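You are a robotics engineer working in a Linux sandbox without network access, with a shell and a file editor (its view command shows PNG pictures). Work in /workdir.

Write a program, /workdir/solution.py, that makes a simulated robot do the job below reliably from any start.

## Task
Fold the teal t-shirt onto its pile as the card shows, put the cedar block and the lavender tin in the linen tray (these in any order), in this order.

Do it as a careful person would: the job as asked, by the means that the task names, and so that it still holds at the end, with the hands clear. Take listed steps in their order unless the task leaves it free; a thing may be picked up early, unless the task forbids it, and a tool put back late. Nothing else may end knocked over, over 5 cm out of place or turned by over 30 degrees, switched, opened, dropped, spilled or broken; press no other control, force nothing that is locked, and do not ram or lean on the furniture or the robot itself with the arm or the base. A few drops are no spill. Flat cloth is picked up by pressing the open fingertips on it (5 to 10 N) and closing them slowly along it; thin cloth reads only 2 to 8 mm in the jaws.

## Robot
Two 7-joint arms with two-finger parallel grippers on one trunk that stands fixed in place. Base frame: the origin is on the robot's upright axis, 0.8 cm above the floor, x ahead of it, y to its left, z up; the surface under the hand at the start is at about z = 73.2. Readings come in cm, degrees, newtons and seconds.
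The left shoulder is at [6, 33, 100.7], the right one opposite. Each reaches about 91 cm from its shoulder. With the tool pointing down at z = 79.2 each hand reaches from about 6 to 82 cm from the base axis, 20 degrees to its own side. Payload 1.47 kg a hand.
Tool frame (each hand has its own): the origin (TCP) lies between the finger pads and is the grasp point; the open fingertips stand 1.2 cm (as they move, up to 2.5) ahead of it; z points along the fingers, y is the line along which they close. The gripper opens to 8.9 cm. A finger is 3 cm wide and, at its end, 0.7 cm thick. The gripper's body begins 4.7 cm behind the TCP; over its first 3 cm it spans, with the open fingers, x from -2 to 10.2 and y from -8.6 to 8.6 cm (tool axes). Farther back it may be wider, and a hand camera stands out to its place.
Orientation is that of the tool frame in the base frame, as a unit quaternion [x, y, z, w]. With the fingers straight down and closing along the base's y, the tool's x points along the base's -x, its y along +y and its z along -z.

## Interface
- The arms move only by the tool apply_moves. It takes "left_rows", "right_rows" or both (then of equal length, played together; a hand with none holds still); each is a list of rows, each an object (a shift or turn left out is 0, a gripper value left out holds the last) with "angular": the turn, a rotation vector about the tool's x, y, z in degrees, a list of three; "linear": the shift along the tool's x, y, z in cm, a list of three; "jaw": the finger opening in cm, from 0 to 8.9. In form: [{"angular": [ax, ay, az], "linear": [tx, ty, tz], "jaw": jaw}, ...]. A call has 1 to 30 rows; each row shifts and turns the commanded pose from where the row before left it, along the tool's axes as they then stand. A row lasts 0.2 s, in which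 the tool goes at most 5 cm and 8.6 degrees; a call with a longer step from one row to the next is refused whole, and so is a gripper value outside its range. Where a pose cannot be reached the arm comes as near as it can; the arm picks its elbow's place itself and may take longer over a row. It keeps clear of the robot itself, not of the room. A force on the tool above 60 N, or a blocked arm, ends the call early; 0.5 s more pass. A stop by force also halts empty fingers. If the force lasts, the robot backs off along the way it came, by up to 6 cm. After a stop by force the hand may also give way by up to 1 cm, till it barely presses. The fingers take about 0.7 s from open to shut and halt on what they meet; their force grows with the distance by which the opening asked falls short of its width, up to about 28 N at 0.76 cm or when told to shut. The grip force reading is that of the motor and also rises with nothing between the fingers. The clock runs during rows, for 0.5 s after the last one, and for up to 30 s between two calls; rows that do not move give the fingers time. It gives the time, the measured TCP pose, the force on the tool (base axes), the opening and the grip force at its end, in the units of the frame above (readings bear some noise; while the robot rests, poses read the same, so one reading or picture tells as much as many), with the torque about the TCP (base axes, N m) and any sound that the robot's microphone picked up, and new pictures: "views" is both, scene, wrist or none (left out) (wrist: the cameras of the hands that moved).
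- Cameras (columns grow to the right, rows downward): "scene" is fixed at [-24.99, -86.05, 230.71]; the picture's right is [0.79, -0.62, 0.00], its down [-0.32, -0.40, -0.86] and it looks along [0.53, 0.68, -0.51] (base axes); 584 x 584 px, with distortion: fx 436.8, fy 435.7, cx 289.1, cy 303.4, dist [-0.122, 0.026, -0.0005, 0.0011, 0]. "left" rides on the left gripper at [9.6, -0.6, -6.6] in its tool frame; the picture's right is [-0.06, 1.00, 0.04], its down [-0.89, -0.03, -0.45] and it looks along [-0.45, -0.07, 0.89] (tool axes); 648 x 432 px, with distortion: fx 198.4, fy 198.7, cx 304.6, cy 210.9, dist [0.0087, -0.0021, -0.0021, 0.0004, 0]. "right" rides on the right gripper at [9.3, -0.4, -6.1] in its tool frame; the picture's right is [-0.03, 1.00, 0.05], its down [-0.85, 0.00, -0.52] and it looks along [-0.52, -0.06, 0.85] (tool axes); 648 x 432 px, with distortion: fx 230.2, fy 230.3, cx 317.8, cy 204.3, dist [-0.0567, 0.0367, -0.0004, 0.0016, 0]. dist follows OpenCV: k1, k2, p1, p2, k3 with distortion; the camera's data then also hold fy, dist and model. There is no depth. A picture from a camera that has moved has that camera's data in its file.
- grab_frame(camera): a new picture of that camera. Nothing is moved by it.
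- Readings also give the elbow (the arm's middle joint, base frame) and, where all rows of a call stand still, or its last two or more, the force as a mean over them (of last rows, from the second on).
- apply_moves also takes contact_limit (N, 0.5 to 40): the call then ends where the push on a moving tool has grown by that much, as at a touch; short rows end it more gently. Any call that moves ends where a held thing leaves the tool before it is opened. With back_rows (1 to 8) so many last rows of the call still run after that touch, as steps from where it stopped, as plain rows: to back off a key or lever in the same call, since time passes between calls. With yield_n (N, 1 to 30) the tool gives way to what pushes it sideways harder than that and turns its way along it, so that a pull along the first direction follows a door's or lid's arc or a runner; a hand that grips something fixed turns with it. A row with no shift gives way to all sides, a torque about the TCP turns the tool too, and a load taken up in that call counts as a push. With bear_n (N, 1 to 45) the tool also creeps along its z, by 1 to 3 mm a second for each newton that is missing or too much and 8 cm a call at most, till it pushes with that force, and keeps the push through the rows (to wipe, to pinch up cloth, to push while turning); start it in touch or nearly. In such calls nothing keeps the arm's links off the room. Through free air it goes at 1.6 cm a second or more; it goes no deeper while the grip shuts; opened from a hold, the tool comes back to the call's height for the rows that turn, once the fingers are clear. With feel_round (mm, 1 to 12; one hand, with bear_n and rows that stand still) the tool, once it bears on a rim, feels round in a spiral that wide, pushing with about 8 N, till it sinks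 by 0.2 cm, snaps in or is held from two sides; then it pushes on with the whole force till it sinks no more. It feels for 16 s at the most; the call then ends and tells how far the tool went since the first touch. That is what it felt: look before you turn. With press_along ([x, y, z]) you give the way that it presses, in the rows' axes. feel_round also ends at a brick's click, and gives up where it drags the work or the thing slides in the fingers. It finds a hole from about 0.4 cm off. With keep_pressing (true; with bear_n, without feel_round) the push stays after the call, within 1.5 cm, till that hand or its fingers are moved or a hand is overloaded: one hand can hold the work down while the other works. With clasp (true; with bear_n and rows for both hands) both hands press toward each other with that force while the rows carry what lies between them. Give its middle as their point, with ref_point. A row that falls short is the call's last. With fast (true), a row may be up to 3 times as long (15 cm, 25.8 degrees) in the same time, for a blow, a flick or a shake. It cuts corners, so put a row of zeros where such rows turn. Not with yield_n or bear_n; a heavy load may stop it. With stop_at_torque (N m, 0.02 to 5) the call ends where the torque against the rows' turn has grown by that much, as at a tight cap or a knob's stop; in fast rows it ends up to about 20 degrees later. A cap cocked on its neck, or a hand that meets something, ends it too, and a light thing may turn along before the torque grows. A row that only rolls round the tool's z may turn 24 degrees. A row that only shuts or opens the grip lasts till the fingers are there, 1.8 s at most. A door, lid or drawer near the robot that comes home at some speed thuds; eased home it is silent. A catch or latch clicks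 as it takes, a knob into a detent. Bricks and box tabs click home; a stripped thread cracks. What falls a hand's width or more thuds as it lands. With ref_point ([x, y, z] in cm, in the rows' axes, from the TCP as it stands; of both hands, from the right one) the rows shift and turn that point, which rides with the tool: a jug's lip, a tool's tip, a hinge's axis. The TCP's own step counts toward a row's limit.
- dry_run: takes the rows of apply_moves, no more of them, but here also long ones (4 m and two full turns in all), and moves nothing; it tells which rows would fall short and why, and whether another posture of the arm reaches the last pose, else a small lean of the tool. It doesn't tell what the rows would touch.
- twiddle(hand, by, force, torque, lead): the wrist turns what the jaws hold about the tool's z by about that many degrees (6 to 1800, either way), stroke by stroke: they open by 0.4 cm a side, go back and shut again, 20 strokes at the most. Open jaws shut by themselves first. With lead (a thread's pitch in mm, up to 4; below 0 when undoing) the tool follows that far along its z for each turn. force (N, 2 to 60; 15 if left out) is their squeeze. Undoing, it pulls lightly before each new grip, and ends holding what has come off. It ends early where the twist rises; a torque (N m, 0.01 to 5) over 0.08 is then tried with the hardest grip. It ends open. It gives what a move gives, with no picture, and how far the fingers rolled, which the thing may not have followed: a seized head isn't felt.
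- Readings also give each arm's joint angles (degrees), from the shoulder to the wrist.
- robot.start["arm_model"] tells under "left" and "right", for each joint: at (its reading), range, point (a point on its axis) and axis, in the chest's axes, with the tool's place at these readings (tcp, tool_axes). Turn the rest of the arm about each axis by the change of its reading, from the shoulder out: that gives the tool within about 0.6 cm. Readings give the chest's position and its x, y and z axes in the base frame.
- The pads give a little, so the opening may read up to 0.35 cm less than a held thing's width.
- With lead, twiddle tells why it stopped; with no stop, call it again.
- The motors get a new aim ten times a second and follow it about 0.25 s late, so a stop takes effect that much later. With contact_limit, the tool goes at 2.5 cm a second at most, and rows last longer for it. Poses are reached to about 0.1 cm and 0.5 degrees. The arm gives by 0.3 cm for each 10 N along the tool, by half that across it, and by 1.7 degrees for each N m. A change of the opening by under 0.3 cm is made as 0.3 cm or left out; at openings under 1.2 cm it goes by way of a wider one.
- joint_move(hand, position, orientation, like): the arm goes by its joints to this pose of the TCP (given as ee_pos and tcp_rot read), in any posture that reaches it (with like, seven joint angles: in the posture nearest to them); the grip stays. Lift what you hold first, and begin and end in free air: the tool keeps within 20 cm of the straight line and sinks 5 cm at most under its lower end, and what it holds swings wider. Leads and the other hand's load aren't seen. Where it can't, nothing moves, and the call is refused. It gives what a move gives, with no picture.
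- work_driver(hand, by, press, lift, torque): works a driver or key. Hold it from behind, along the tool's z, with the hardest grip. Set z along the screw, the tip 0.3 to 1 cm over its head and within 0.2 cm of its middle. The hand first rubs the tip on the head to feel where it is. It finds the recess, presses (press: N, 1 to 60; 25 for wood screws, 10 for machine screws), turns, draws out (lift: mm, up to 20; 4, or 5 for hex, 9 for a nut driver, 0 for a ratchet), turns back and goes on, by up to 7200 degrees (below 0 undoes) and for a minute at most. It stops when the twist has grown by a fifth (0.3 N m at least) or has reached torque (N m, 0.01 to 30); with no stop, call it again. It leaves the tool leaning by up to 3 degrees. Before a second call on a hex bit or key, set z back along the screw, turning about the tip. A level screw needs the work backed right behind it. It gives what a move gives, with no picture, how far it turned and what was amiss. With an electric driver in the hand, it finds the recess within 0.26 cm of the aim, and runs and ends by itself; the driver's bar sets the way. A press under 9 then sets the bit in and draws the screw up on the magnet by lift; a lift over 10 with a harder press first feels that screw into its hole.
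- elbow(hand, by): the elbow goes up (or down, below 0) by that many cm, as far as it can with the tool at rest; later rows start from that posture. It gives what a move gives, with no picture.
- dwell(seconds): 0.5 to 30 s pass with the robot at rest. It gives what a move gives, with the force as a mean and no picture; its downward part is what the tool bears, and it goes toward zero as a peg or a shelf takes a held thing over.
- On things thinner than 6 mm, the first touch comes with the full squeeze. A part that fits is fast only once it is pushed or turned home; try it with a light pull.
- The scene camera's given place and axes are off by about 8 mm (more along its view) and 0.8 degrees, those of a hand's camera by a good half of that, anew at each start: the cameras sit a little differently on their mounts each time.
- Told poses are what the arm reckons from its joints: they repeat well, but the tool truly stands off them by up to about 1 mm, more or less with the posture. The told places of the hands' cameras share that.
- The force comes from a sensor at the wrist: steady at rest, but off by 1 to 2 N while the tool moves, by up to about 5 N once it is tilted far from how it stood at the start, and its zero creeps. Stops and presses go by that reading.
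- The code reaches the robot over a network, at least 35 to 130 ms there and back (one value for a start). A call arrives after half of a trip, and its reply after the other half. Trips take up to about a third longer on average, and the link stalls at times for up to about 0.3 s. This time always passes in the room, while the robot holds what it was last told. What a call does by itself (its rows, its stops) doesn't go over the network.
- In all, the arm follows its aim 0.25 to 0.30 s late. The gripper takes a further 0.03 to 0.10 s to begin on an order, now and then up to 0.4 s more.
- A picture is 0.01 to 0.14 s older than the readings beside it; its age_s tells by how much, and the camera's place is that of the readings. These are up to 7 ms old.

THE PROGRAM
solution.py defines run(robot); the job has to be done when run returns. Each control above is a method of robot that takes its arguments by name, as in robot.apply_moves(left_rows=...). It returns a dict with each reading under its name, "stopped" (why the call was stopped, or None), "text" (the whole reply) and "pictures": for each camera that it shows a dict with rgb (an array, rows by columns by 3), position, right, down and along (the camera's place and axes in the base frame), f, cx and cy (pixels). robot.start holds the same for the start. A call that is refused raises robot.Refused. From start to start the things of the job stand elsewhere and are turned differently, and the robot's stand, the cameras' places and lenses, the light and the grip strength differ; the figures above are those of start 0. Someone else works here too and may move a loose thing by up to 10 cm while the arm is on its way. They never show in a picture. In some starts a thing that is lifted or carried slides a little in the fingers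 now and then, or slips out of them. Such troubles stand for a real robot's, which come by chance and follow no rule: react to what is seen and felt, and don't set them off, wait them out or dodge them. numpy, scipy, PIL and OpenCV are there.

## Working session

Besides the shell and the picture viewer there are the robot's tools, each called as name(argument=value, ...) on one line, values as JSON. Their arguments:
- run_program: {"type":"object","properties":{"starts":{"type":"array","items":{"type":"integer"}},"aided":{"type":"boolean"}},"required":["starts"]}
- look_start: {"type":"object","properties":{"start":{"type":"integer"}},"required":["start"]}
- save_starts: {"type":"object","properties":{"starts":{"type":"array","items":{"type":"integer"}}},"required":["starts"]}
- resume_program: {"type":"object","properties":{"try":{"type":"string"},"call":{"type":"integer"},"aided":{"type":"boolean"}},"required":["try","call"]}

Start 0 reads:
time_s: 0.0
left_ee_pos: [45.46, 27.96, 97.82]
left_tcp_rot: [0.0, 1.0, -0.001, 0.001]
left_force: [0.0, 0.0, 0.0]
left_wrist_torque: [0.0, 0.0, 0.0]
left_finger_gap: 8.88
left_grasp_force: 0.2
left_joint angles: [86.8, -42.5, -64.3, 127.3, -38.5, 77.5, -140.3]
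left_elbow: [9.7, 51.32, 123.89]
right_ee_pos: [58.98, -18.08, 96.77]
right_tcp_rot: [0.001, 1.0, 0.001, 0.0]
right_force: [0.0, 0.0, 0.0]
right_wrist_torque: [0.0, 0.0, 0.0]
right_finger_gap: 8.88
right_grasp_force: 0.1
right_joint angles: [-38.8, 32.2, 69.1, 95.8, -31.2, 74.0, -143.5]
right_elbow: [22.49, -39.99, 124.48]
chest position: [0.0, 0.01, 100.69]
chest axes: [[1.0, -0.0001, 0.0], [0.0001, 1.0, 0.0], [0.0, 0.0, 1.0]]
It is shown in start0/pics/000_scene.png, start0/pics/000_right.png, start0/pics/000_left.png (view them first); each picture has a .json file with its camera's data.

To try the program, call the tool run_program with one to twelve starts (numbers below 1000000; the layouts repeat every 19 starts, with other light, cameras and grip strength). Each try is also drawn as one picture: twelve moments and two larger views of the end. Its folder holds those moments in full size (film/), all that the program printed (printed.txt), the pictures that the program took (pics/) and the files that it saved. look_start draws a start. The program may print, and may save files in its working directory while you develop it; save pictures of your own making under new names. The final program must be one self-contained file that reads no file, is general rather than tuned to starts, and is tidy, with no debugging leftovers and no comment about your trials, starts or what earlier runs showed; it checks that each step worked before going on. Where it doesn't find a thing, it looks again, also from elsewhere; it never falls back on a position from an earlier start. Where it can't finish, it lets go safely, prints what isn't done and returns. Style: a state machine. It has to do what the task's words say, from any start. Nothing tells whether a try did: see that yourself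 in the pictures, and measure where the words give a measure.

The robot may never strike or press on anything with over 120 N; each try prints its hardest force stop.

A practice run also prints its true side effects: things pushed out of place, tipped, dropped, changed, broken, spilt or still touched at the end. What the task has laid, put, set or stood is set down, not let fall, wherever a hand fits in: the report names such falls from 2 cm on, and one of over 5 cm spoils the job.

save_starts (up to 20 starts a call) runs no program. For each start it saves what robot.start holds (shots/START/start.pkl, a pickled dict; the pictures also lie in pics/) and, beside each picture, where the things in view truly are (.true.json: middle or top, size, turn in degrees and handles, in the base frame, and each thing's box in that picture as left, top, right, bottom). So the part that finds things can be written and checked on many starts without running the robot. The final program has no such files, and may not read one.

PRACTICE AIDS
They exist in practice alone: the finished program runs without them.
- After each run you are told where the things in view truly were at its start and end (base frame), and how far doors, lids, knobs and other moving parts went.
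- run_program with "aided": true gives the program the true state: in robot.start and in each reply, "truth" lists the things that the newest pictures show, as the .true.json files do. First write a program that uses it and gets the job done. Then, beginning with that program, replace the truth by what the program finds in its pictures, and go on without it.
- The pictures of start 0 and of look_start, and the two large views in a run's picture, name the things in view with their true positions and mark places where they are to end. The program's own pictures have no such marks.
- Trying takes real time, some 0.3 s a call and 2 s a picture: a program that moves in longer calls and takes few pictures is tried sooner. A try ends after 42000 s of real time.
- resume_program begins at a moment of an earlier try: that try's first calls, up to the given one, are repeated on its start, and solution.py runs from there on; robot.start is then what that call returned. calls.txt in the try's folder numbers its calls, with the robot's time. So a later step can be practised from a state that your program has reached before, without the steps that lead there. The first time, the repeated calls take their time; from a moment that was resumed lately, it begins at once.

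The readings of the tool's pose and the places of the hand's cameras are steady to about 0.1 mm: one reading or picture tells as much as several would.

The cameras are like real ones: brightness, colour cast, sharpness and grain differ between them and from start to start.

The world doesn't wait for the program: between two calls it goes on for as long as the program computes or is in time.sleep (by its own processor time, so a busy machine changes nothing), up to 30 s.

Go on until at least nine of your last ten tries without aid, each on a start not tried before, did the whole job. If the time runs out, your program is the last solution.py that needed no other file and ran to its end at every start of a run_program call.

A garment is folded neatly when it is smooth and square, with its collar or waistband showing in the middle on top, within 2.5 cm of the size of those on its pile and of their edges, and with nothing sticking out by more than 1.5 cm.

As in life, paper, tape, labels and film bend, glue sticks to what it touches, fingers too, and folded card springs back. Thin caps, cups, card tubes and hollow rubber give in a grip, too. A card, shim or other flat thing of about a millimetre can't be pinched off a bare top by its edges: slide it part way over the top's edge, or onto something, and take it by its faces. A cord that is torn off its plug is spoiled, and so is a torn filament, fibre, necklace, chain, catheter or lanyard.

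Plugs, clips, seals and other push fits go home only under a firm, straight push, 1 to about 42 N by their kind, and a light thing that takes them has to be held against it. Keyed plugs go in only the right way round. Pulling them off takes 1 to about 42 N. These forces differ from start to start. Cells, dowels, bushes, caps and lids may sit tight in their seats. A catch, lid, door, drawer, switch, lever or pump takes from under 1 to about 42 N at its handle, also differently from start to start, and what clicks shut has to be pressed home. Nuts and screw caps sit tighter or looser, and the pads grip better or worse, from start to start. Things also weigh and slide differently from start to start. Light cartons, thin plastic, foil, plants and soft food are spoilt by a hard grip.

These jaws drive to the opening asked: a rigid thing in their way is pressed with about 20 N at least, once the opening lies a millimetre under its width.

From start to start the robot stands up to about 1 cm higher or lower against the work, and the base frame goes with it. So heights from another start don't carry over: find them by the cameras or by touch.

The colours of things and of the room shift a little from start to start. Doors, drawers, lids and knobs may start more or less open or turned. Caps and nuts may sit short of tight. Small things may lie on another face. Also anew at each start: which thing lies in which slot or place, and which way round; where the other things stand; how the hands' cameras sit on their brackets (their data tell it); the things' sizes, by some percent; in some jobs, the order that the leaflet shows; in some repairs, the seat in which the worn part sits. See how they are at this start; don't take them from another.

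```bash
cd /workdir; ls -laR . | head -50; cat start0/pics/*.json; nproc; free -g; python3 -c "import cv2, scipy, numpy; print(cv2.__version__, scipy.__version__, numpy.__version__)"
```

```text
.:
total 16
drwxr-xr-x  4 agent agent 4096 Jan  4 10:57 .
drwxr-xr-x 22 root  root  4096 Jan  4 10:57 ..
drwxr-xr-x  2 agent agent 4096 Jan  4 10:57 pics
drwxr-xr-x  3 agent agent 4096 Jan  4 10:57 start0

./pics:
total 8
drwxr-xr-x 2 agent agent 4096 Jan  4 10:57 .
drwxr-xr-x 4 agent agent 4096 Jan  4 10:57 ..

./start0:
total 12
drwxr-xr-x 3 agent agent 4096 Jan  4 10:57 .
drwxr-xr-x 4 agent agent 4096 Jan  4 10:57 ..
drwxr-xr-x 2 agent agent 4096 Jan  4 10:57 pics

./start0/pics:
total 1460
drwxr-xr-x 2 agent agent   4096 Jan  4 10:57 .
drwxr-xr-x 3 agent agent   4096 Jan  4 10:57 ..
-rw-r--r-- 1 agent agent    277 Jan  1  1970 000_left.json
-rw-r--r-- 1 agent agent 549780 Jan  1  1970 000_left.png
-rw-r--r-- 1 agent agent    274 Jan  1  1970 000_right.json
-rw-r--r-- 1 agent agent 414458 Jan  1  1970 000_right.png
-rw-r--r-- 1 agent agent    273 Jan  1  1970 000_scene.json
-rw-r--r-- 1 agent agent 501821 Jan  1  1970 000_scene.png
{"position": [35.87, 27.44, 104.38], "right": [0.0583, 0.9974, -0.0443], "down": [0.8927, -0.0322, 0.4494], "along": [0.4469, -0.0658, -0.8922], "f": 198.4, "cx": 304.6, "cy": 210.9, "fy": 198.7, "dist": [0.0087, -0.0021, -0.0021, 0.0004, 0], "model": "radial", "age_s": 0.043}{"position": [49.73, -18.37, 102.84], "right": [0.0298, 0.9982, -0.0522], "down": [0.853, 0.0019, 0.5219], "along": [0.5211, -0.06, -0.8513], "f": 230.2, "cx": 317.8, "cy": 204.3, "fy": 230.3, "dist": [-0.0567, 0.0367, -0.0004, 0.0016, 0], "model": "radial", "age_s": 0.045}{"position": [-24.99, -86.05, 230.71], "right": [0.7877, -0.6161, 0.0], "down": [-0.3152, -0.403, -0.8592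], "along": [0.5294, 0.6768, -0.5116], "f": 436.8, "cx": 289.1, "cy": 303.4, "fy": 435.7, "dist": [-0.122, 0.026, -0.0005, 0.0011, 0], "model": "radial", "age_s": 0.03}2
               total        used        free      shared  buff/cache   available
Mem:               3           0           3           0           0           3
Swap:              0           0           0
4.12.0 1.16.1 2.3.5
```

View /workdir/start0/pics/000_scene.png

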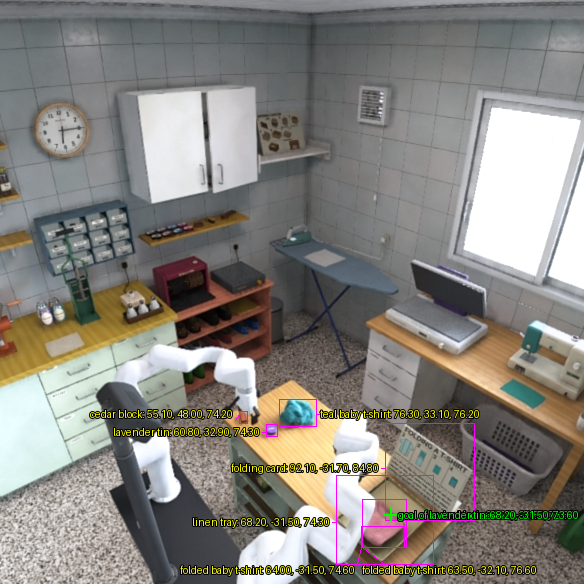

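View /workdir/start0/pics/000_right.png

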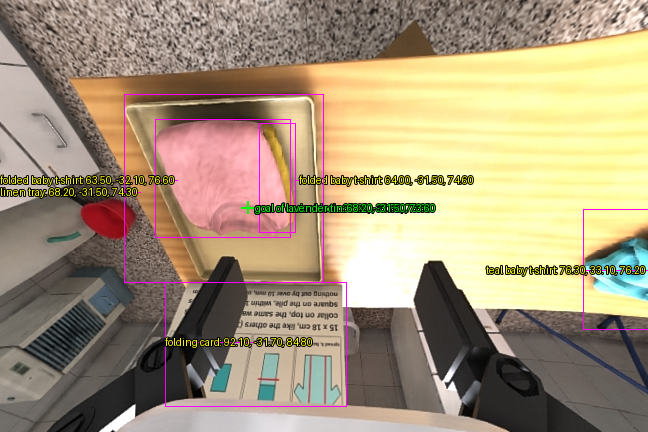

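View /workdir/start0/pics/000_left.png

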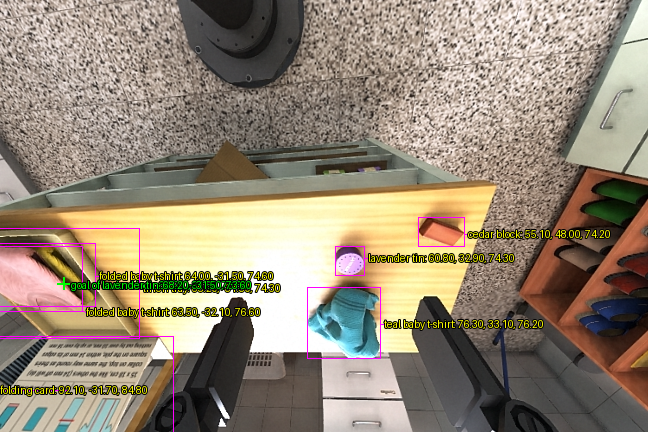

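save_starts(starts=[0,1,2,3,4,5,6,7,8,9,10,11,12,13,14,15,16,17,18])

```text
shots/0: start.pkl, pics/000_scene.true.json, pics/000_right.true.json, pics/000_left.true.json
shots/1: start.pkl, pics/000_scene.true.json, pics/000_right.true.json, pics/000_left.true.json
shots/2: start.pkl, pics/000_scene.true.json, pics/000_right.true.json, pics/000_left.true.json
shots/3: start.pkl, pics/000_scene.true.json, pics/000_right.true.json, pics/000_left.true.json
shots/4: start.pkl, pics/000_scene.true.json, pics/000_right.true.json, pics/000_left.true.json
shots/5: start.pkl, pics/000_scene.true.json, pics/000_right.true.json, pics/000_left.true.json
shots/6: start.pkl, pics/000_scene.true.json, pics/000_right.true.json, pics/000_left.true.json
shots/7: start.pkl, pics/000_scene.true.json, pics/000_right.true.json, pics/000_left.true.json
shots/8: start.pkl, pics/000_scene.true.json, pics/000_right.true.json, pics/000_left.true.json
shots/9: start.pkl, pics/000_scene.true.json, pics/000_right.true.json, pics/000_left.true.json
shots/10: start.pkl, pics/000_scene.true.json, pics/000_right.true.json, pics/000_left.true.json
shots/11: start.pkl, pics/000_scene.true.json, pics/000_right.true.json, pics/000_left.true.json
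shots/12: start.pkl, pics/000_scene.true.json, pics/000_right.true.json, pics/000_left.true.json
shots/13: start.pkl, pics/000_scene.true.json, pics/000_right.true.json, pics/000_left.true.json
shots/14: start.pkl, pics/000_scene.true.json, pics/000_right.true.json, pics/000_left.true.json
shots/15: start.pkl, pics/000_scene.true.json, pics/000_right.true.json, pics/000_left.true.json
shots/16: start.pkl, pics/000_scene.true.json, pics/000_right.true.json, pics/000_left.true.json
shots/17: start.pkl, pics/000_scene.true.json, pics/000_right.true.json, pics/000_left.true.json
shots/18: start.pkl, pics/000_scene.true.json, pics/000_right.true.json, pics/000_left.true.json
```

```bash
cd /workdir; ls -R shots/0; cat shots/0/pics/000_scene.true.json; echo; python3 -c "
import pickle
s=pickle.load(open('shots/0/start.pkl','rb'))
for k,v in s.items():
    if k=='pictures':
        for c,p in v.items(): print(c,{a:(b.shape if a=='rgb' else b) for a,b in p.items()})
    else: print(k,v)
"
```

```text
shots/0:
pics
start.pkl

shots/0/pics:
000_left.json
000_left.png
000_left.true.json
000_right.json
000_right.png
000_right.true.json
000_scene.json
000_scene.png
000_scene.true.json
{"time_s": 0.0, "things": [{"name": "teal baby t-shirt", "centre": [76.3, 33.1, 76.2], "corners": [[68.0, 33.0, 75.3], [79.7, 24.3, 73.3], [85.8, 34.3, 73.7], [71.6, 39.6, 73.6]], "top_z": 82.8, "own_corners": [[79.0, 34.5, 73.3], [81.6, 28.3, 73.3], [79.8, 25.3, 73.2], [70.8, 38.8, 73.4]], "lies_open": 0.23, "neck": [77.6, 30.4, 76.9], "box": [279, 399, 316, 426]}, {"name": "cedar block", "centre": [55.1, 48.0, 74.2], "size": [5.9, 3.2, 2.0], "yaw": -113.0, "tilt": 0, "foot_top_z": [73.1, 75.2], "box": [239, 411, 247, 423]}, {"name": "linen tray", "top": [68.2, -31.5, 73.6], "size": [22.8, 30.3], "yaw":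 -89.0}, {"name": "lavender tin", "centre": [60.8, 32.9, 74.3], "size": [5.2, 5.1, 2.3], "yaw": -24.0, "tilt": 0, "foot_top_z": [73.1, 75.4], "box": [266, 424, 277, 436]}, {"name": "folded baby t-shirt", "centre": [63.5, -32.1, 76.6], "size": [16.3, 17.8, 2.0], "yaw": -88.0, "tilt": 0, "foot_top_z": [75.6, 77.6], "box": [362, 499, 406, 547]}, {"name": "folded baby t-shirt", "centre": [64.0, -31.5, 74.6], "size": [16.3, 17.8, 2.0], "yaw": -91.0, "tilt": 0, "foot_top_z": [73.6, 75.6], "box": [361, 526, 404, 547]}, {"name": "linen tray", "centre": [68.2, -31.5, 74.3], "size": [23.3, 30.9, 2.4], "yaw": -89.0, "tilt": 0, "foot_top_z": [73.1, 75.5], "box": [336, 475, 433, 564]}, {"name": "folding card", "centre": [92.1, -31.7, 84.8], "size": [32.0, 10.2, 23.3], "yaw": -88.0, "tilt": 0, "foot_top_z": [73.1, 96.5], "box": [385, 423, 474, 520]}]}
stopped None
text time_s: 0.0
left_ee_pos: [45.46, 27.96, 97.82]
left_tcp_rot: [0.0, 1.0, -0.001, 0.001]
left_force: [0.0, 0.0, 0.0]
left_wrist_torque: [0.0, 0.0, 0.0]
left_finger_gap: 8.88
left_grasp_force: 0.2
left_joint angles: [86.8, -42.5, -64.3, 127.3, -38.5, 77.5, -140.3]
left_elbow: [9.7, 51.32, 123.89]
right_ee_pos: [58.98, -18.08, 96.77]
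right_tcp_rot: [0.001, 1.0, 0.001, 0.0]
right_force: [0.0, 0.0, 0.0]
right_wrist_torque: [0.0, 0.0, 0.0]
right_finger_gap: 8.88
right_grasp_force: 0.1
right_joint angles: [-38.8, 32.2, 69.1, 95.8, -31.2, 74.0, -143.5]
right_elbow: [22.49, -39.99, 124.48]
chest position: [0.0, 0.01, 100.69]
chest axes: [[1.0, -0.0001, 0.0], [0.0001, 1.0, 0.0], [0.0, 0.0, 1.0]]
time_s 0.0
left_ee_pos [45.46, 27.96, 97.82]
left_tcp_rot [0.0, 1.0, -0.001, 0.001]
left_force [0.0, 0.0, 0.0]
left_wrist_torque [0.0, 0.0, 0.0]
left_finger_gap 8.88
left_grasp_force 0.2
left_joint angles [86.8, -42.5, -64.3, 127.3, -38.5, 77.5, -140.3]
left_elbow [9.7, 51.32, 123.89]
right_ee_pos [58.98, -18.08, 96.77]
right_tcp_rot [0.001, 1.0, 0.001, 0.0]
right_force [0.0, 0.0, 0.0]
right_wrist_torque [0.0, 0.0, 0.0]
right_finger_gap 8.88
right_grasp_force 0.1
right_joint angles [-38.8, 32.2, 69.1, 95.8, -31.2, 74.0, -143.5]
right_elbow [22.49, -39.99, 124.48]
chest position [0.0, 0.01, 100.69]
chest axes [[1.0, -0.0001, 0.0], [0.0001, 1.0, 0.0], [0.0, 0.0, 1.0]]
scene {'position': array([-24.99, -86.05, 230.71]), 'right': array([ 0.7877, -0.6161,  0.    ]), 'down': array([-0.3152, -0.403 , -0.8592]), 'along': array([ 0.5294,  0.6768, -0.5116]), 'f': 436.8, 'cx': 289.1, 'cy': 303.4, 'fy': 435.7, 'dist': array([-0.122 ,  0.026 , -0.0005,  0.0011,  0.    ]), 'model': 'radial', 'age_s': 0.03, 'rgb': (584, 584, 3)}
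right {'position': array([ 49.73, -18.37, 102.84]), 'right': array([ 0.0298,  0.9982, -0.0522]), 'down': array([0.853 , 0.0019, 0.5219]), 'along': array([ 0.5211, -0.06  , -0.8513]), 'f': 230.2, 'cx': 317.8, 'cy': 204.3, 'fy': 230.3, 'dist': array([-0.0567,  0.0367, -0.0004,  0.0016,  0.    ]), 'model': 'radial', 'age_s': 0.045, 'rgb': (432, 648, 3)}
left {'position': array([ 35.87,  27.44, 104.38]), 'right': array([ 0.0583,  0.9974, -0.0443]), 'down': array([ 0.8927, -0.0322,  0.4494]), 'along': array([ 0.4469, -0.0658, -0.8922]), 'f': 198.4, 'cx': 304.6, 'cy': 210.9, 'fy': 198.7, 'dist': array([ 0.0087, -0.0021, -0.0021,  0.0004,  0.    ]), 'model': 'radial', 'age_s': 0.043, 'rgb': (432, 648, 3)}
arm_model {'left': {'at': [86.85, -42.46, -64.25, 127.26, -38.45, 77.53, -140.33], 'range': [[-175.0, 175.0], [-116.0, 118.0], [-175.0, 175.0], [-3.0, 181.0], [-175.0, 175.0], [-95.0, 178.0], [-175.0, 175.0]], 'point': [[6.0, 33.0, 0.0], [6.0, 33.0, 0.0], [4.91, 52.75, 21.62], [9.73, 51.33, 23.16], [39.57, 32.87, 21.78], [39.57, 32.87, 21.78], [45.44, 28.0, 12.1]], 'axis': [[0.0, 0.0, -1.0], [0.9985, 0.055, 0.0], [0.0371, -0.6741, -0.7377], [0.3972, 0.6874, -0.6081], [-0.7523, 0.6234, 0.2132], [0.6379, 0.7701, -0.0007], [-0.0017, 0.0022, 1.0]], 'slides': [False, False, False, False, False, False, False], 'tcp': [45.46, 27.96, -2.88], 'tool_axes': [[-1.0, -0.0006, -0.0016], [-0.0006, 1.0, -0.0022], [0.0017, -0.0022, -1.0]]}, 'right': {'at': [-38.84, 32.22, 69.15, 95.83, -31.18, 73.99, -143.54], 'range': [[-175.0, 175.0], [-116.0, 118.0], [-175.0, 175.0], [-3.0, 181.0], [-175.0, 175.0], [-95.0, 178.0], [-175.0, 175.0]], 'point': [[6.0, -33.0, 0.0], [6.0, -33.0, 0.0], [18.17, -42.8, 24.79], [22.48, -39.97, 23.79], [52.84, -22.6, 20.75], [52.84, -22.6, 20.75], [58.97, -18.08, 11.06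]], 'axis': [[0.0, 0.0, 1.0], [0.6272, 0.7789, 0.0], [0.4153, -0.3344, 0.846], [-0.3925, 0.7731, 0.4983], [0.7743, 0.5701, -0.2747], [-0.5928, 0.8053, 0.0005], [0.0005, 0.001, -1.0]], 'slides': [False, False, False, False, False, False, False], 'tcp': [58.98, -18.06, -3.92], 'tool_axes': [[-1.0, 0.0017, -0.0005], [0.0017, 1.0, 0.001], [0.0005, 0.001, -1.0]]}}
```

```bash
cd /workdir; python3 -c "
import pickle,json
for i in range(19):
    s=pickle.load(open(f'shots/{i}/start.pkl','rb'))
    print('==',i,s['left_ee_pos'],s['right_ee_pos'], s['pictures']['scene']['position'], [ (c,p['rgb'].shape[:2],p['f']) for c,p in s['pictures'].items()])
    seen={}
    for c in ['scene','left','right']:
        t=json.load(open(f'shots/{i}/pics/000_{c}.true.json'))
        for o in (t if isinstance(t,list) else t.get('things',t)):
            o=dict(o); o.pop('box',None)
            seen[json.dumps(o)]=1
    for o in seen: print('  ',o)
" | cut -c1-260
```

```text
== 0 [45.46, 27.96, 97.82] [58.98, -18.08, 96.77] [-24.99 -86.05 230.71] [('scene', (584, 584), 436.8), ('right', (432, 648), 230.2), ('left', (432, 648), 198.4)]
   {"name": "teal baby t-shirt", "centre": [76.3, 33.1, 76.2], "corners": [[68.0, 33.0, 75.3], [79.7, 24.3, 73.3], [85.8, 34.3, 73.7], [71.6, 39.6, 73.6]], "top_z": 82.8, "own_corners": [[79.0, 34.5, 73.3], [81.6, 28.3, 73.3], [79.8, 25.3, 73.2], [70.8, 38.8, 
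   {"name": "cedar block", "centre": [55.1, 48.0, 74.2], "size": [5.9, 3.2, 2.0], "yaw": -113.0, "tilt": 0, "foot_top_z": [73.1, 75.2]}
   {"name": "linen tray", "top": [68.2, -31.5, 73.6], "size": [22.8, 30.3], "yaw": -89.0}
   {"name": "lavender tin", "centre": [60.8, 32.9, 74.3], "size": [5.2, 5.1, 2.3], "yaw": -24.0, "tilt": 0, "foot_top_z": [73.1, 75.4]}
   {"name": "folded baby t-shirt", "centre": [63.5, -32.1, 76.6], "size": [16.3, 17.8, 2.0], "yaw": -88.0, "tilt": 0, "foot_top_z": [75.6, 77.6]}
   {"name": "folded baby t-shirt", "centre": [64.0, -31.5, 74.6], "size": [16.3, 17.8, 2.0], "yaw": -91.0, "tilt": 0, "foot_top_z": [73.6, 75.6]}
   {"name": "linen tray", "centre": [68.2, -31.5, 74.3], "size": [23.3, 30.9, 2.4], "yaw": -89.0, "tilt": 0, "foot_top_z": [73.1, 75.5]}
   {"name": "folding card", "centre": [92.1, -31.7, 84.8], "size": [32.0, 10.2, 23.3], "yaw": -88.0, "tilt": 0, "foot_top_z": [73.1, 96.5]}
== 1 [45.24, 9.73, 100.35] [41.57, -20.35, 106.08] [ -1.92  -1.69 149.52] [('scene', (584, 584), 326.0), ('right', (432, 648), 174.6), ('left', (432, 648), 228.9)]
   {"name": "teal baby t-shirt", "centre": [79.9, 12.0, 78.3], "corners": [[71.4, 8.0, 75.7], [84.4, 2.2, 76.4], [88.7, 17.1, 76.9], [72.4, 17.9, 76.9]], "top_z": 86.2, "own_corners": [[84.9, 15.4, 75.1], [81.4, 14.1, 75.1], [71.9, 17.4, 75.6], [82.8, 2.7, 75.
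   {"name": "cedar block", "centre": [59.1, 25.7, 75.9], "size": [5.7, 3.0, 1.9], "yaw": -95.0, "tilt": 0, "foot_top_z": [75.0, 76.9]}
   {"name": "linen tray", "top": [65.2, -46.6, 75.4], "size": [25.3, 29.1], "yaw": -92.0}
   {"name": "lavender tin", "centre": [59.2, 11.0, 76.1], "size": [5.1, 5.0, 2.3], "yaw": -18.0, "tilt": 0, "foot_top_z": [75.0, 77.3]}
   {"name": "folded baby t-shirt", "centre": [60.7, -47.0, 78.4], "size": [16.3, 17.8, 2.0], "yaw": -91.0, "tilt": 0, "foot_top_z": [77.4, 79.4]}
   {"name": "folded baby t-shirt", "centre": [61.2, -46.4, 76.4], "size": [16.3, 17.8, 2.0], "yaw": -93.0, "tilt": 0, "foot_top_z": [75.4, 77.4]}
== 2 [42.87, 17.45, 104.09] [45.39, -22.26, 100.0] [-54.83 -80.53 203.66] [('scene', (584, 584), 458.3), ('right', (432, 648), 259.0), ('left', (432, 648), 209.1)]
   {"name": "teal baby t-shirt", "centre": [80.7, 21.4, 76.8], "corners": [[71.2, 20.8, 74.3], [84.9, 14.6, 74.2], [89.0, 21.0, 75.9], [77.9, 30.4, 73.9]], "top_z": 83.4, "own_corners": [[78.0, 20.3, 73.9], [75.8, 26.6, 73.9], [77.7, 29.4, 73.8], [85.8, 15.3, 
   {"name": "cedar block", "centre": [63.7, 38.1, 74.7], "size": [6.2, 3.3, 1.9], "yaw": -48.0, "tilt": 0, "foot_top_z": [73.7, 75.6]}
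   {"name": "linen tray", "top": [67.3, -42.4, 74.2], "size": [22.1, 32.8], "yaw": -97.0}
   {"name": "lavender tin", "centre": [60.9, 23.9, 74.8], "size": [5.0, 4.9, 2.1], "yaw": 10.0, "tilt": 0, "foot_top_z": [73.7, 75.8]}
   {"name": "folded baby t-shirt", "centre": [62.2, -42.4, 77.2], "size": [16.3, 17.8, 2.0], "yaw": -95.0, "tilt": 0, "foot_top_z": [76.2, 78.2]}
   {"name": "folded baby t-shirt", "centre": [62.8, -41.8, 75.2], "size": [16.3, 17.8, 2.0], "yaw": -98.0, "tilt": 0, "foot_top_z": [74.2, 76.2]}
   {"name": "linen tray", "centre": [67.3, -42.4, 74.9], "size": [22.6, 33.4, 2.4], "yaw": -97.0, "tilt": 0, "foot_top_z": [73.7, 76.1]}
== 3 [38.01, 26.36, 107.77] [38.56, -6.87, 105.97] [  3.27 -62.05 211.36] [('scene', (584, 584), 318.2), ('right', (432, 648), 206.0), ('left', (432, 648), 190.2)]
   {"name": "teal baby t-shirt", "centre": [76.5, 38.1, 76.9], "corners": [[68.6, 33.3, 74.2], [82.1, 28.8, 75.0], [84.8, 44.1, 75.5], [68.5, 43.2, 75.4]], "top_z": 84.8, "own_corners": [[81.2, 42.0, 73.7], [77.9, 40.4, 73.7], [68.1, 42.7, 74.1], [80.5, 29.2, 
   {"name": "cedar block", "centre": [56.0, 49.6, 74.6], "size": [6.2, 3.3, 2.1], "yaw": -91.0, "tilt": 0, "foot_top_z": [73.5, 75.6]}
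   {"name": "linen tray", "top": [70.5, -23.5, 73.9], "size": [24.6, 29.7], "yaw": -90.0}
   {"name": "lavender tin", "centre": [56.4, 39.0, 74.7], "size": [4.5, 4.4, 2.4], "yaw": 3.0, "tilt": 0, "foot_top_z": [73.5, 75.9]}
   {"name": "folded baby t-shirt", "centre": [65.9, -24.0, 76.9], "size": [16.3, 17.8, 2.0], "yaw": -89.0, "tilt": 0, "foot_top_z": [75.9, 77.9]}
== 4 [38.35, 30.97, 107.81] [38.83, -5.04, 107.73] [ -37.27 -142.6   182.9 ] [('scene', (584, 584), 561.8), ('right', (432, 648), 189.4), ('left', (432, 648), 186.1)]
   {"name": "teal baby t-shirt", "centre": [75.8, 33.4, 76.6], "corners": [[66.4, 31.6, 74.1], [80.8, 27.2, 74.0], [84.0, 34.0, 75.8], [71.8, 42.0, 73.7]], "top_z": 83.3, "own_corners": [[73.2, 31.9, 73.7], [70.2, 37.9, 73.7], [71.7, 41.0, 73.7], [81.6, 28.0, 
   {"name": "cedar block", "centre": [54.3, 44.0, 74.6], "size": [6.4, 3.4, 2.0], "yaw": -49.0, "tilt": 0, "foot_top_z": [73.6, 75.6]}
   {"name": "linen tray", "top": [69.9, -25.7, 74.0], "size": [24.5, 29.0], "yaw": -82.0}
   {"name": "lavender tin", "centre": [55.1, 34.1, 74.7], "size": [4.7, 4.6, 2.2], "yaw": 20.0, "tilt": 0, "foot_top_z": [73.6, 75.8]}
== 5 [40.3, 22.74, 103.39] [45.25, -9.54, 98.63] [-26.32 -88.85 216.36] [('scene', (584, 584), 415.5), ('right', (432, 648), 249.5), ('left', (432, 648), 201.9)]
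   {"name": "teal baby t-shirt", "centre": [77.7, 35.9, 77.5], "corners": [[69.8, 29.5, 76.1], [86.0, 31.1, 76.0], [85.5, 41.1, 74.8], [71.8, 44.9, 75.6]], "top_z": 85.4, "own_corners": [[73.3, 31.7, 74.3], [76.5, 33.6, 74.3], [86.4, 31.7, 74.7], [73.4, 44.6, 
   {"name": "cedar block", "centre": [55.1, 47.4, 75.1], "size": [6.3, 3.3, 2.1], "yaw": -71.0, "tilt": 0, "foot_top_z": [74.1, 76.2]}
   {"name": "linen tray", "top": [73.3, -26.0, 74.5], "size": [25.1, 32.4], "yaw": -87.0}
   {"name": "lavender tin", "centre": [56.2, 34.6, 75.3], "size": [4.9, 4.8, 2.3], "yaw": 36.0, "tilt": 0, "foot_top_z": [74.1, 76.4]}
   {"name": "folded baby t-shirt", "centre": [68.4, -26.8, 77.5], "size": [16.3, 17.8, 2.0], "yaw": -86.0, "tilt": 0, "foot_top_z": [76.5, 78.5]}
   {"name": "folded baby t-shirt", "centre": [68.9, -26.1, 75.5], "size": [16.3, 17.8, 2.0], "yaw": -88.0, "tilt": 0, "foot_top_z": [74.5, 76.5]}
   {"name": "linen tray", "centre": [73.3, -26.0, 75.2], "size": [25.7, 33.1, 2.3], "yaw": -87.0, "tilt": 0, "foot_top_z": [74.1, 76.4]}
== 6 [40.82, 33.25, 104.32] [46.01, -5.12, 99.98] [-31.06 -86.6  207.15] [('scene', (584, 584), 417.5), ('right', (432, 648), 209.6), ('left', (432, 648), 256.5)]
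   {"name": "teal baby t-shirt", "centre": [76.7, 42.0, 76.1], "corners": [[68.5, 41.2, 75.3], [80.9, 33.5, 73.2], [86.1, 44.0, 73.7], [71.6, 48.1, 73.5]], "top_z": 82.8, "own_corners": [[79.3, 43.6, 73.3], [82.4, 37.6, 73.3], [80.9, 34.5, 73.2], [70.8, 47.2, 
   {"name": "cedar block", "centre": [54.4, 54.0, 74.1], "size": [6.3, 3.3, 2.0], "yaw": -127.0, "tilt": 0, "foot_top_z": [73.1, 75.1]}
   {"name": "linen tray", "top": [74.7, -24.3, 73.6], "size": [24.1, 31.9], "yaw": -85.0}
   {"name": "lavender tin", "centre": [58.2, 43.9, 74.2], "size": [5.1, 4.9, 2.1], "yaw": 11.0, "tilt": 0, "foot_top_z": [73.1, 75.2]}
   {"name": "folded baby t-shirt", "centre": [69.8, -25.3, 76.6], "size": [16.3, 17.8, 2.0], "yaw": -84.0, "tilt": 0, "foot_top_z": [75.6, 77.6]}
   {"name": "folded baby t-shirt", "centre": [70.3, -24.6, 74.6], "size": [16.3, 17.8, 2.0], "yaw": -86.0, "tilt": 0, "foot_top_z": [73.6, 75.6]}
   {"name": "linen tray", "centre": [74.7, -24.3, 74.3], "size": [24.7, 32.6, 2.4], "yaw": -85.0, "tilt": 0, "foot_top_z": [73.1, 75.5]}
== 7 [35.18, 60.48, 101.92] [41.37, -20.74, 103.44] [ -34.52 -158.04  190.38] [('scene', (584, 584), 528.4), ('right', (432, 648), 223.4), ('left', (432, 648), 253.3)]
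   {"name": "teal baby t-shirt", "centre": [77.9, 19.0, 77.6], "corners": [[70.6, 15.5, 76.1], [80.1, 9.4, 76.0], [86.8, 25.9, 75.2], [83.0, 29.0, 74.9]], "top_z": 85.0, "own_corners": [[81.3, 23.5, 74.9], [83.2, 15.4, 74.9], [80.1, 9.4, 76.0], [72.0, 16.1, 74
   {"name": "cedar block", "centre": [59.8, 36.1, 75.8], "size": [5.9, 3.2, 2.1], "yaw": -85.0, "tilt": 0, "foot_top_z": [74.8, 76.9]}
   {"name": "linen tray", "top": [66.6, -45.3, 75.1], "size": [22.1, 30.6], "yaw": -101.0}
   {"name": "lavender tin", "centre": [61.1, 26.0, 75.9], "size": [5.0, 4.9, 2.3], "yaw": 6.0, "tilt": 0, "foot_top_z": [74.8, 77.1]}
   {"name": "folded baby t-shirt", "centre": [61.9, -44.9, 78.2], "size": [16.3, 17.8, 2.0], "yaw": -100.0, "tilt": 0, "foot_top_z": [77.2, 79.2]}
   {"name": "folded baby t-shirt", "centre": [62.5, -44.4, 76.2], "size": [16.3, 17.8, 2.0], "yaw": -102.0, "tilt": 0, "foot_top_z": [75.1, 77.2]}
== 8 [43.04, 17.01, 103.25] [44.84, -20.86, 105.12] [ -68.05 -191.97  199.02] [('scene', (584, 584), 658.8), ('right', (432, 648), 220.7), ('left', (432, 648), 217.6)]
   {"name": "teal baby t-shirt", "centre": [79.0, 21.6, 75.9], "corners": [[69.0, 27.6, 74.3], [70.3, 14.1, 73.9], [88.6, 19.4, 74.6], [80.0, 30.8, 74.1]], "top_z": 80.9, "own_corners": [[74.1, 19.9, 73.6], [70.0, 27.6, 73.7], [73.6, 29.9, 74.2], [84.9, 17.8, 
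   {"name": "cedar block", "centre": [53.2, 35.0, 74.6], "size": [6.4, 3.4, 2.1], "yaw": -88.0, "tilt": 0, "foot_top_z": [73.5, 75.6]}
   {"name": "linen tray", "top": [72.0, -40.7, 73.9], "size": [22.5, 29.4], "yaw": -82.0}
   {"name": "lavender tin", "centre": [55.1, 25.0, 74.6], "size": [5.1, 5.0, 2.2], "yaw": 29.0, "tilt": 0, "foot_top_z": [73.5, 75.7]}
   {"name": "folded baby t-shirt", "centre": [67.5, -41.8, 76.9], "size": [16.3, 17.8, 2.0], "yaw": -81.0, "tilt": 0, "foot_top_z": [75.9, 77.9]}
   {"name": "folded baby t-shirt", "centre": [67.9, -41.1, 74.9], "size": [16.3, 17.8, 2.0], "yaw": -84.0, "tilt": 0, "foot_top_z": [73.9, 75.9]}
== 9 [43.38, 16.18, 104.64] [41.77, -19.86, 107.75] [ -47.49 -137.14  209.58] [('scene', (584, 584), 514.2), ('right', (432, 648), 246.8), ('left', (432, 648), 247.4)]
   {"name": "teal baby t-shirt", "centre": [80.6, 20.5, 77.5], "corners": [[71.0, 20.0, 75.1], [84.7, 13.7, 74.9], [88.8, 20.1, 76.7], [77.8, 29.5, 74.6]], "top_z": 84.2, "own_corners": [[77.8, 19.4, 74.7], [75.6, 25.7, 74.7], [77.6, 28.5, 74.6], [85.6, 14.4, 
   {"name": "cedar block", "centre": [60.5, 39.5, 75.5], "size": [6.1, 3.2, 1.8], "yaw": -72.0, "tilt": 0, "foot_top_z": [74.5, 76.4]}
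   {"name": "linen tray", "top": [66.4, -39.3, 75.0], "size": [24.5, 31.2], "yaw": -94.0}
   {"name": "lavender tin", "centre": [63.1, 23.9, 75.6], "size": [5.0, 4.9, 2.1], "yaw": 19.0, "tilt": 0, "foot_top_z": [74.5, 76.6]}
   {"name": "folded baby t-shirt", "centre": [61.5, -39.5, 78.0], "size": [16.3, 17.8, 2.0], "yaw": -93.0, "tilt": 0, "foot_top_z": [77.0, 79.0]}
   {"name": "folded baby t-shirt", "centre": [62.1, -38.9, 76.0], "size": [16.3, 17.8, 2.0], "yaw": -96.0, "tilt": 0, "foot_top_z": [75.0, 77.0]}
== 10 [45.79, 20.33, 97.32] [44.52, -12.67, 105.72] [ 1.0000e-02 -7.6040e+01  2.0338e+02] [('scene', (584, 584), 318.9), ('right', (432, 648), 260.0), ('left', (432, 648), 227.3)]
   {"name": "teal baby t-shirt", "centre": [82.3, 19.7, 76.1], "corners": [[72.7, 19.9, 73.6], [85.9, 12.7, 73.5], [90.5, 18.7, 75.2], [80.1, 28.9, 73.2]], "top_z": 82.7, "own_corners": [[79.4, 18.8, 73.2], [77.7, 25.3, 73.2], [79.8, 28.0, 73.1], [86.9, 13.3, 
   {"name": "cedar block", "centre": [63.5, 38.3, 74.0], "size": [6.2, 3.3, 1.9], "yaw": -95.0, "tilt": 0, "foot_top_z": [73.0, 75.0]}
   {"name": "linen tray", "top": [63.3, -35.1, 73.5], "size": [21.7, 28.8], "yaw": -97.0}
   {"name": "lavender tin", "centre": [63.2, 26.9, 74.1], "size": [4.6, 4.5, 2.1], "yaw": -3.0, "tilt": 0, "foot_top_z": [73.0, 75.1]}
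   {"name": "folded baby t-shirt", "centre": [58.8, -35.1, 76.5], "size": [16.3, 17.8, 2.0], "yaw": -96.0, "tilt": 0, "foot_top_z": [75.5, 77.5]}
   {"name": "folded baby t-shirt", "centre": [59.4, -34.5, 74.5], "size": [16.3, 17.8, 2.0], "yaw": -99.0, "tilt": 0, "foot_top_z": [73.5, 75.5]}
   {"name": "linen tray", "centre": [63.3, -35.1, 74.2], "size": [22.3, 29.4, 2.2], "yaw": -97.0, "tilt": 0, "foot_top_z": [73.0, 75.3]}
== 11 [44.66, 12.11, 100.74] [38.73, -25.31, 106.7] [  17.02 -107.48  190.4 ] [('scene', (584, 584), 336.9), ('right', (432, 648), 215.8), ('left', (432, 648), 206.8)]
   {"name": "teal baby t-shirt", "centre": [69.1, -11.4, 74.5], "corners": [[49.4, -22.5, 74.7], [75.3, -33.3, 74.5], [80.4, 8.2, 74.5], [52.7, 4.2, 74.4]], "top_z": 75.1, "own_corners": [[52.7, 4.2, 74.4], [49.4, -22.5, 74.7], [75.3, -33.3, 74.5], [80.4, 8.2,
   {"name": "cedar block", "centre": [61.3, 29.3, 75.2], "size": [5.8, 3.1, 1.9], "yaw": -73.0, "tilt": 0, "foot_top_z": [74.2, 76.1]}
   {"name": "linen tray", "top": [64.4, -53.7, 74.6], "size": [25.0, 30.0], "yaw": -98.0}
   {"name": "lavender tin", "centre": [59.9, 15.2, 75.3], "size": [4.8, 4.6, 2.2], "yaw": 0.0, "tilt": 0, "foot_top_z": [74.2, 76.4]}
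== 12 [46.37, 40.55, 104.39] [38.9, -3.67, 106.81] [-11.1  -64.12 190.38] [('scene', (584, 584), 327.9), ('right', (432, 648), 235.7), ('left', (432, 648), 204.0)]
   {"name": "teal baby t-shirt", "centre": [73.3, 41.5, 76.6], "corners": [[65.5, 36.4, 74.0], [79.2, 32.3, 74.7], [81.4, 47.7, 75.2], [65.1, 46.3, 75.2]], "top_z": 84.5, "own_corners": [[77.9, 45.5, 73.4], [74.6, 43.7, 73.4], [64.7, 45.7, 73.9], [77.5, 32.7, 
   {"name": "cedar block", "centre": [52.5, 53.5, 74.3], "size": [5.6, 3.0, 2.1], "yaw": -134.0, "tilt": 0, "foot_top_z": [73.3, 75.3]}
   {"name": "linen tray", "top": [67.4, -25.2, 73.7], "size": [23.6, 30.2], "yaw": -87.0}
   {"name": "lavender tin", "centre": [55.5, 36.9, 74.4], "size": [4.5, 4.4, 2.2], "yaw": 17.0, "tilt": 0, "foot_top_z": [73.3, 75.5]}
   {"name": "folded baby t-shirt", "centre": [62.7, -26.0, 76.7], "size": [16.3, 17.8, 2.0], "yaw": -86.0, "tilt": 0, "foot_top_z": [75.7, 77.7]}
== 13 [33.82, 61.82, 99.21] [44.26, -13.54, 98.19] [ -1.13   0.31 150.52] [('scene', (584, 584), 256.5), ('right', (432, 648), 298.7), ('left', (432, 648), 230.9)]
   {"name": "teal baby t-shirt", "centre": [83.6, 19.7, 77.1], "corners": [[75.7, 17.7, 78.6], [88.3, 10.4, 75.5], [91.9, 25.9, 75.2], [79.0, 29.0, 75.0]], "top_z": 81.9, "own_corners": [[88.4, 20.1, 74.6], [89.2, 27.7, 74.8], [90.8, 26.8, 74.6], [88.3, 10.4, 
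   {"name": "cedar block", "centre": [60.3, 39.8, 75.4], "size": [5.6, 3.0, 1.9], "yaw": -89.0, "tilt": 0, "foot_top_z": [74.4, 76.3]}
   {"name": "linen tray", "top": [65.9, -38.3, 74.8], "size": [25.2, 32.2], "yaw": -94.0}
   {"name": "lavender tin", "centre": [55.9, 26.3, 75.6], "size": [4.6, 4.5, 2.3], "yaw": -7.0, "tilt": 0, "foot_top_z": [74.4, 76.7]}
   {"name": "folded baby t-shirt", "centre": [60.9, -38.5, 77.8], "size": [16.3, 17.8, 2.0], "yaw": -92.0, "tilt": 0, "foot_top_z": [76.8, 78.8]}
   {"name": "folded baby t-shirt", "centre": [61.5, -37.9, 75.8], "size": [16.3, 17.8, 2.0], "yaw": -95.0, "tilt": 0, "foot_top_z": [74.8, 76.8]}
   {"name": "linen tray", "centre": [65.9, -38.3, 75.5], "size": [25.8, 32.8, 2.1], "yaw": -94.0, "tilt": 0, "foot_top_z": [74.4, 76.5]}
== 14 [42.31, 18.74, 103.57] [46.64, -25.04, 100.46] [  2.97 -88.49 197.33] [('scene', (584, 584), 361.8), ('right', (432, 648), 217.7), ('left', (432, 648), 229.6)]
   {"name": "teal baby t-shirt", "centre": [76.3, 17.4, 77.9], "corners": [[68.1, 12.8, 75.2], [81.5, 7.8, 76.0], [84.8, 23.0, 76.4], [68.4, 22.7, 76.4]], "top_z": 85.7, "own_corners": [[81.1, 21.1, 74.6], [77.7, 19.5, 74.6], [68.0, 22.2, 75.1], [79.9, 8.3, 74
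   {"name": "cedar block", "centre": [59.2, 30.2, 75.5], "size": [6.4, 3.4, 2.0], "yaw": -114.0, "tilt": 0, "foot_top_z": [74.5, 76.5]}
   {"name": "linen tray", "top": [67.2, -44.8, 74.9], "size": [23.3, 29.3], "yaw": -91.0}
   {"name": "lavender tin", "centre": [58.5, 18.4, 75.6], "size": [4.9, 4.7, 2.3], "yaw": -13.0, "tilt": 0, "foot_top_z": [74.5, 76.7]}
   {"name": "folded baby t-shirt", "centre": [62.6, -45.2, 77.9], "size": [16.3, 17.8, 2.0], "yaw": -90.0, "tilt": 0, "foot_top_z": [76.9, 78.9]}
   {"name": "folded baby t-shirt", "centre": [63.2, -44.6, 75.9], "size": [16.3, 17.8, 2.0], "yaw": -93.0, "tilt": 0, "foot_top_z": [74.9, 76.9]}
   {"name": "linen tray", "centre": [67.2, -44.8, 75.6], "size": [23.9, 29.9, 2.2], "yaw": -91.0, "tilt": 0, "foot_top_z": [74.5, 76.7]}
== 15 [43.96, 30.34, 103.32] [44.43, -13.02, 101.17] [-44.8  -71.65 220.4 ] [('scene', (584, 584), 410.8), ('right', (432, 648), 188.3), ('left', (432, 648), 199.5)]
   {"name": "teal baby t-shirt", "centre": [77.0, 37.9, 77.6], "corners": [[69.2, 32.8, 75.0], [82.9, 28.8, 75.7], [85.1, 44.2, 76.2], [68.8, 42.7, 76.2]], "top_z": 85.5, "own_corners": [[81.5, 42.0, 74.4], [78.3, 40.2, 74.4], [68.4, 42.2, 74.9], [81.2, 29.1, 
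   {"name": "cedar block", "centre": [57.6, 45.4, 75.3], "size": [6.0, 3.2, 2.1], "yaw": -92.0, "tilt": 0, "foot_top_z": [74.3, 76.4]}
   {"name": "linen tray", "top": [72.4, -27.1, 74.7], "size": [21.9, 28.3], "yaw": -90.0}
   {"name": "lavender tin", "centre": [60.8, 36.4, 75.4], "size": [4.6, 4.5, 2.3], "yaw": -1.0, "tilt": 0, "foot_top_z": [74.3, 76.6]}
   {"name": "folded baby t-shirt", "centre": [68.0, -27.7, 77.7], "size": [16.3, 17.8, 2.0], "yaw": -88.0, "tilt": 0, "foot_top_z": [76.7, 78.7]}
   {"name": "folded baby t-shirt", "centre": [68.5, -27.0, 75.7], "size": [16.3, 17.8, 2.0], "yaw": -91.0, "tilt": 0, "foot_top_z": [74.7, 76.7]}
   {"name": "linen tray", "centre": [72.4, -27.1, 75.4], "size": [22.5, 28.8, 2.3], "yaw": -90.0, "tilt": 0, "foot_top_z": [74.3, 76.6]}
== 16 [36.87, 27.96, 108.86] [38.35, -8.12, 105.83] [  21.1  -169.3   209.44] [('scene', (584, 584), 539.2), ('right', (432, 648), 247.8), ('left', (432, 648), 191.0)]
   {"name": "teal baby t-shirt", "centre": [74.2, 29.0, 76.5], "corners": [[66.5, 23.6, 73.9], [80.3, 20.0, 74.6], [82.0, 35.5, 75.1], [65.8, 33.6, 75.1]], "top_z": 84.4, "own_corners": [[78.6, 33.2, 73.3], [75.4, 31.3, 73.3], [65.4, 33.0, 73.8], [78.6, 20.3, 
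   {"name": "cedar block", "centre": [52.1, 40.6, 74.2], "size": [5.9, 3.1, 2.0], "yaw": -96.0, "tilt": 0, "foot_top_z": [73.2, 75.2]}
   {"name": "linen tray", "top": [71.8, -38.3, 73.6], "size": [23.1, 32.4], "yaw": -83.0}
   {"name": "lavender tin", "centre": [59.7, 28.5, 74.2], "size": [4.6, 4.5, 2.1], "yaw": 5.0, "tilt": 0, "foot_top_z": [73.2, 75.3]}
== 17 [42.65, 17.97, 104.94] [45.93, -19.23, 98.69] [ 17.64 -91.25 202.14] [('scene', (584, 584), 335.5), ('right', (432, 648), 234.8), ('left', (432, 648), 179.6)]
   {"name": "teal baby t-shirt", "centre": [76.2, 25.9, 78.0], "corners": [[68.0, 25.8, 77.1], [79.6, 17.0, 75.1], [85.8, 27.0, 75.5], [71.7, 32.4, 75.4]], "top_z": 84.7, "own_corners": [[78.9, 27.2, 75.1], [81.5, 21.0, 75.1], [79.7, 18.0, 75.1], [70.8, 31.7, 
   {"name": "cedar block", "centre": [56.1, 39.1, 76.0], "size": [5.7, 3.1, 2.1], "yaw": -76.0, "tilt": 0, "foot_top_z": [75.0, 77.0]}
   {"name": "linen tray", "top": [68.6, -41.3, 75.4], "size": [24.2, 30.4], "yaw": -89.0}
   {"name": "lavender tin", "centre": [54.3, 27.7, 76.0], "size": [4.8, 4.7, 2.1], "yaw": -17.0, "tilt": 0, "foot_top_z": [75.0, 77.1]}
   {"name": "folded baby t-shirt", "centre": [63.9, -41.9, 78.4], "size": [16.3, 17.8, 2.0], "yaw": -87.0, "tilt": 0, "foot_top_z": [77.4, 79.4]}
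   {"name": "folded baby t-shirt", "centre": [64.4, -41.3, 76.4], "size": [16.3, 17.8, 2.0], "yaw": -90.0, "tilt": 0, "foot_top_z": [75.4, 77.4]}
   {"name": "linen tray", "centre": [68.6, -41.3, 76.1], "size": [24.8, 31.0, 2.3], "yaw": -89.0, "tilt": 0, "foot_top_z": [75.0, 77.2]}
== 18 [44.37, 29.75, 100.04] [38.95, -4.24, 108.65] [ -1.67  -0.61 149.66] [('scene', (584, 584), 346.4), ('right', (432, 648), 202.8), ('left', (432, 648), 202.4)]
   {"name": "teal baby t-shirt", "centre": [76.1, 25.4, 76.5], "corners": [[66.8, 23.8, 75.2], [70.8, 19.1, 74.4], [86.9, 21.2, 75.5], [83.6, 34.3, 75.0]], "top_z": 81.0, "own_corners": [[82.0, 28.3, 75.2], [86.2, 20.5, 74.5], [84.1, 18.9, 75.3], [72.0, 29.1, 
   {"name": "cedar block", "centre": [56.9, 33.8, 75.4], "size": [5.7, 3.0, 2.1], "yaw": -121.0, "tilt": 0, "foot_top_z": [74.3, 76.4]}
   {"name": "linen tray", "top": [73.9, -41.5, 74.7], "size": [24.0, 29.5], "yaw": -88.0}
   {"name": "lavender tin", "centre": [56.8, 25.3, 75.4], "size": [4.9, 4.8, 2.1], "yaw": 6.0, "tilt": 0, "foot_top_z": [74.3, 76.4]}
```

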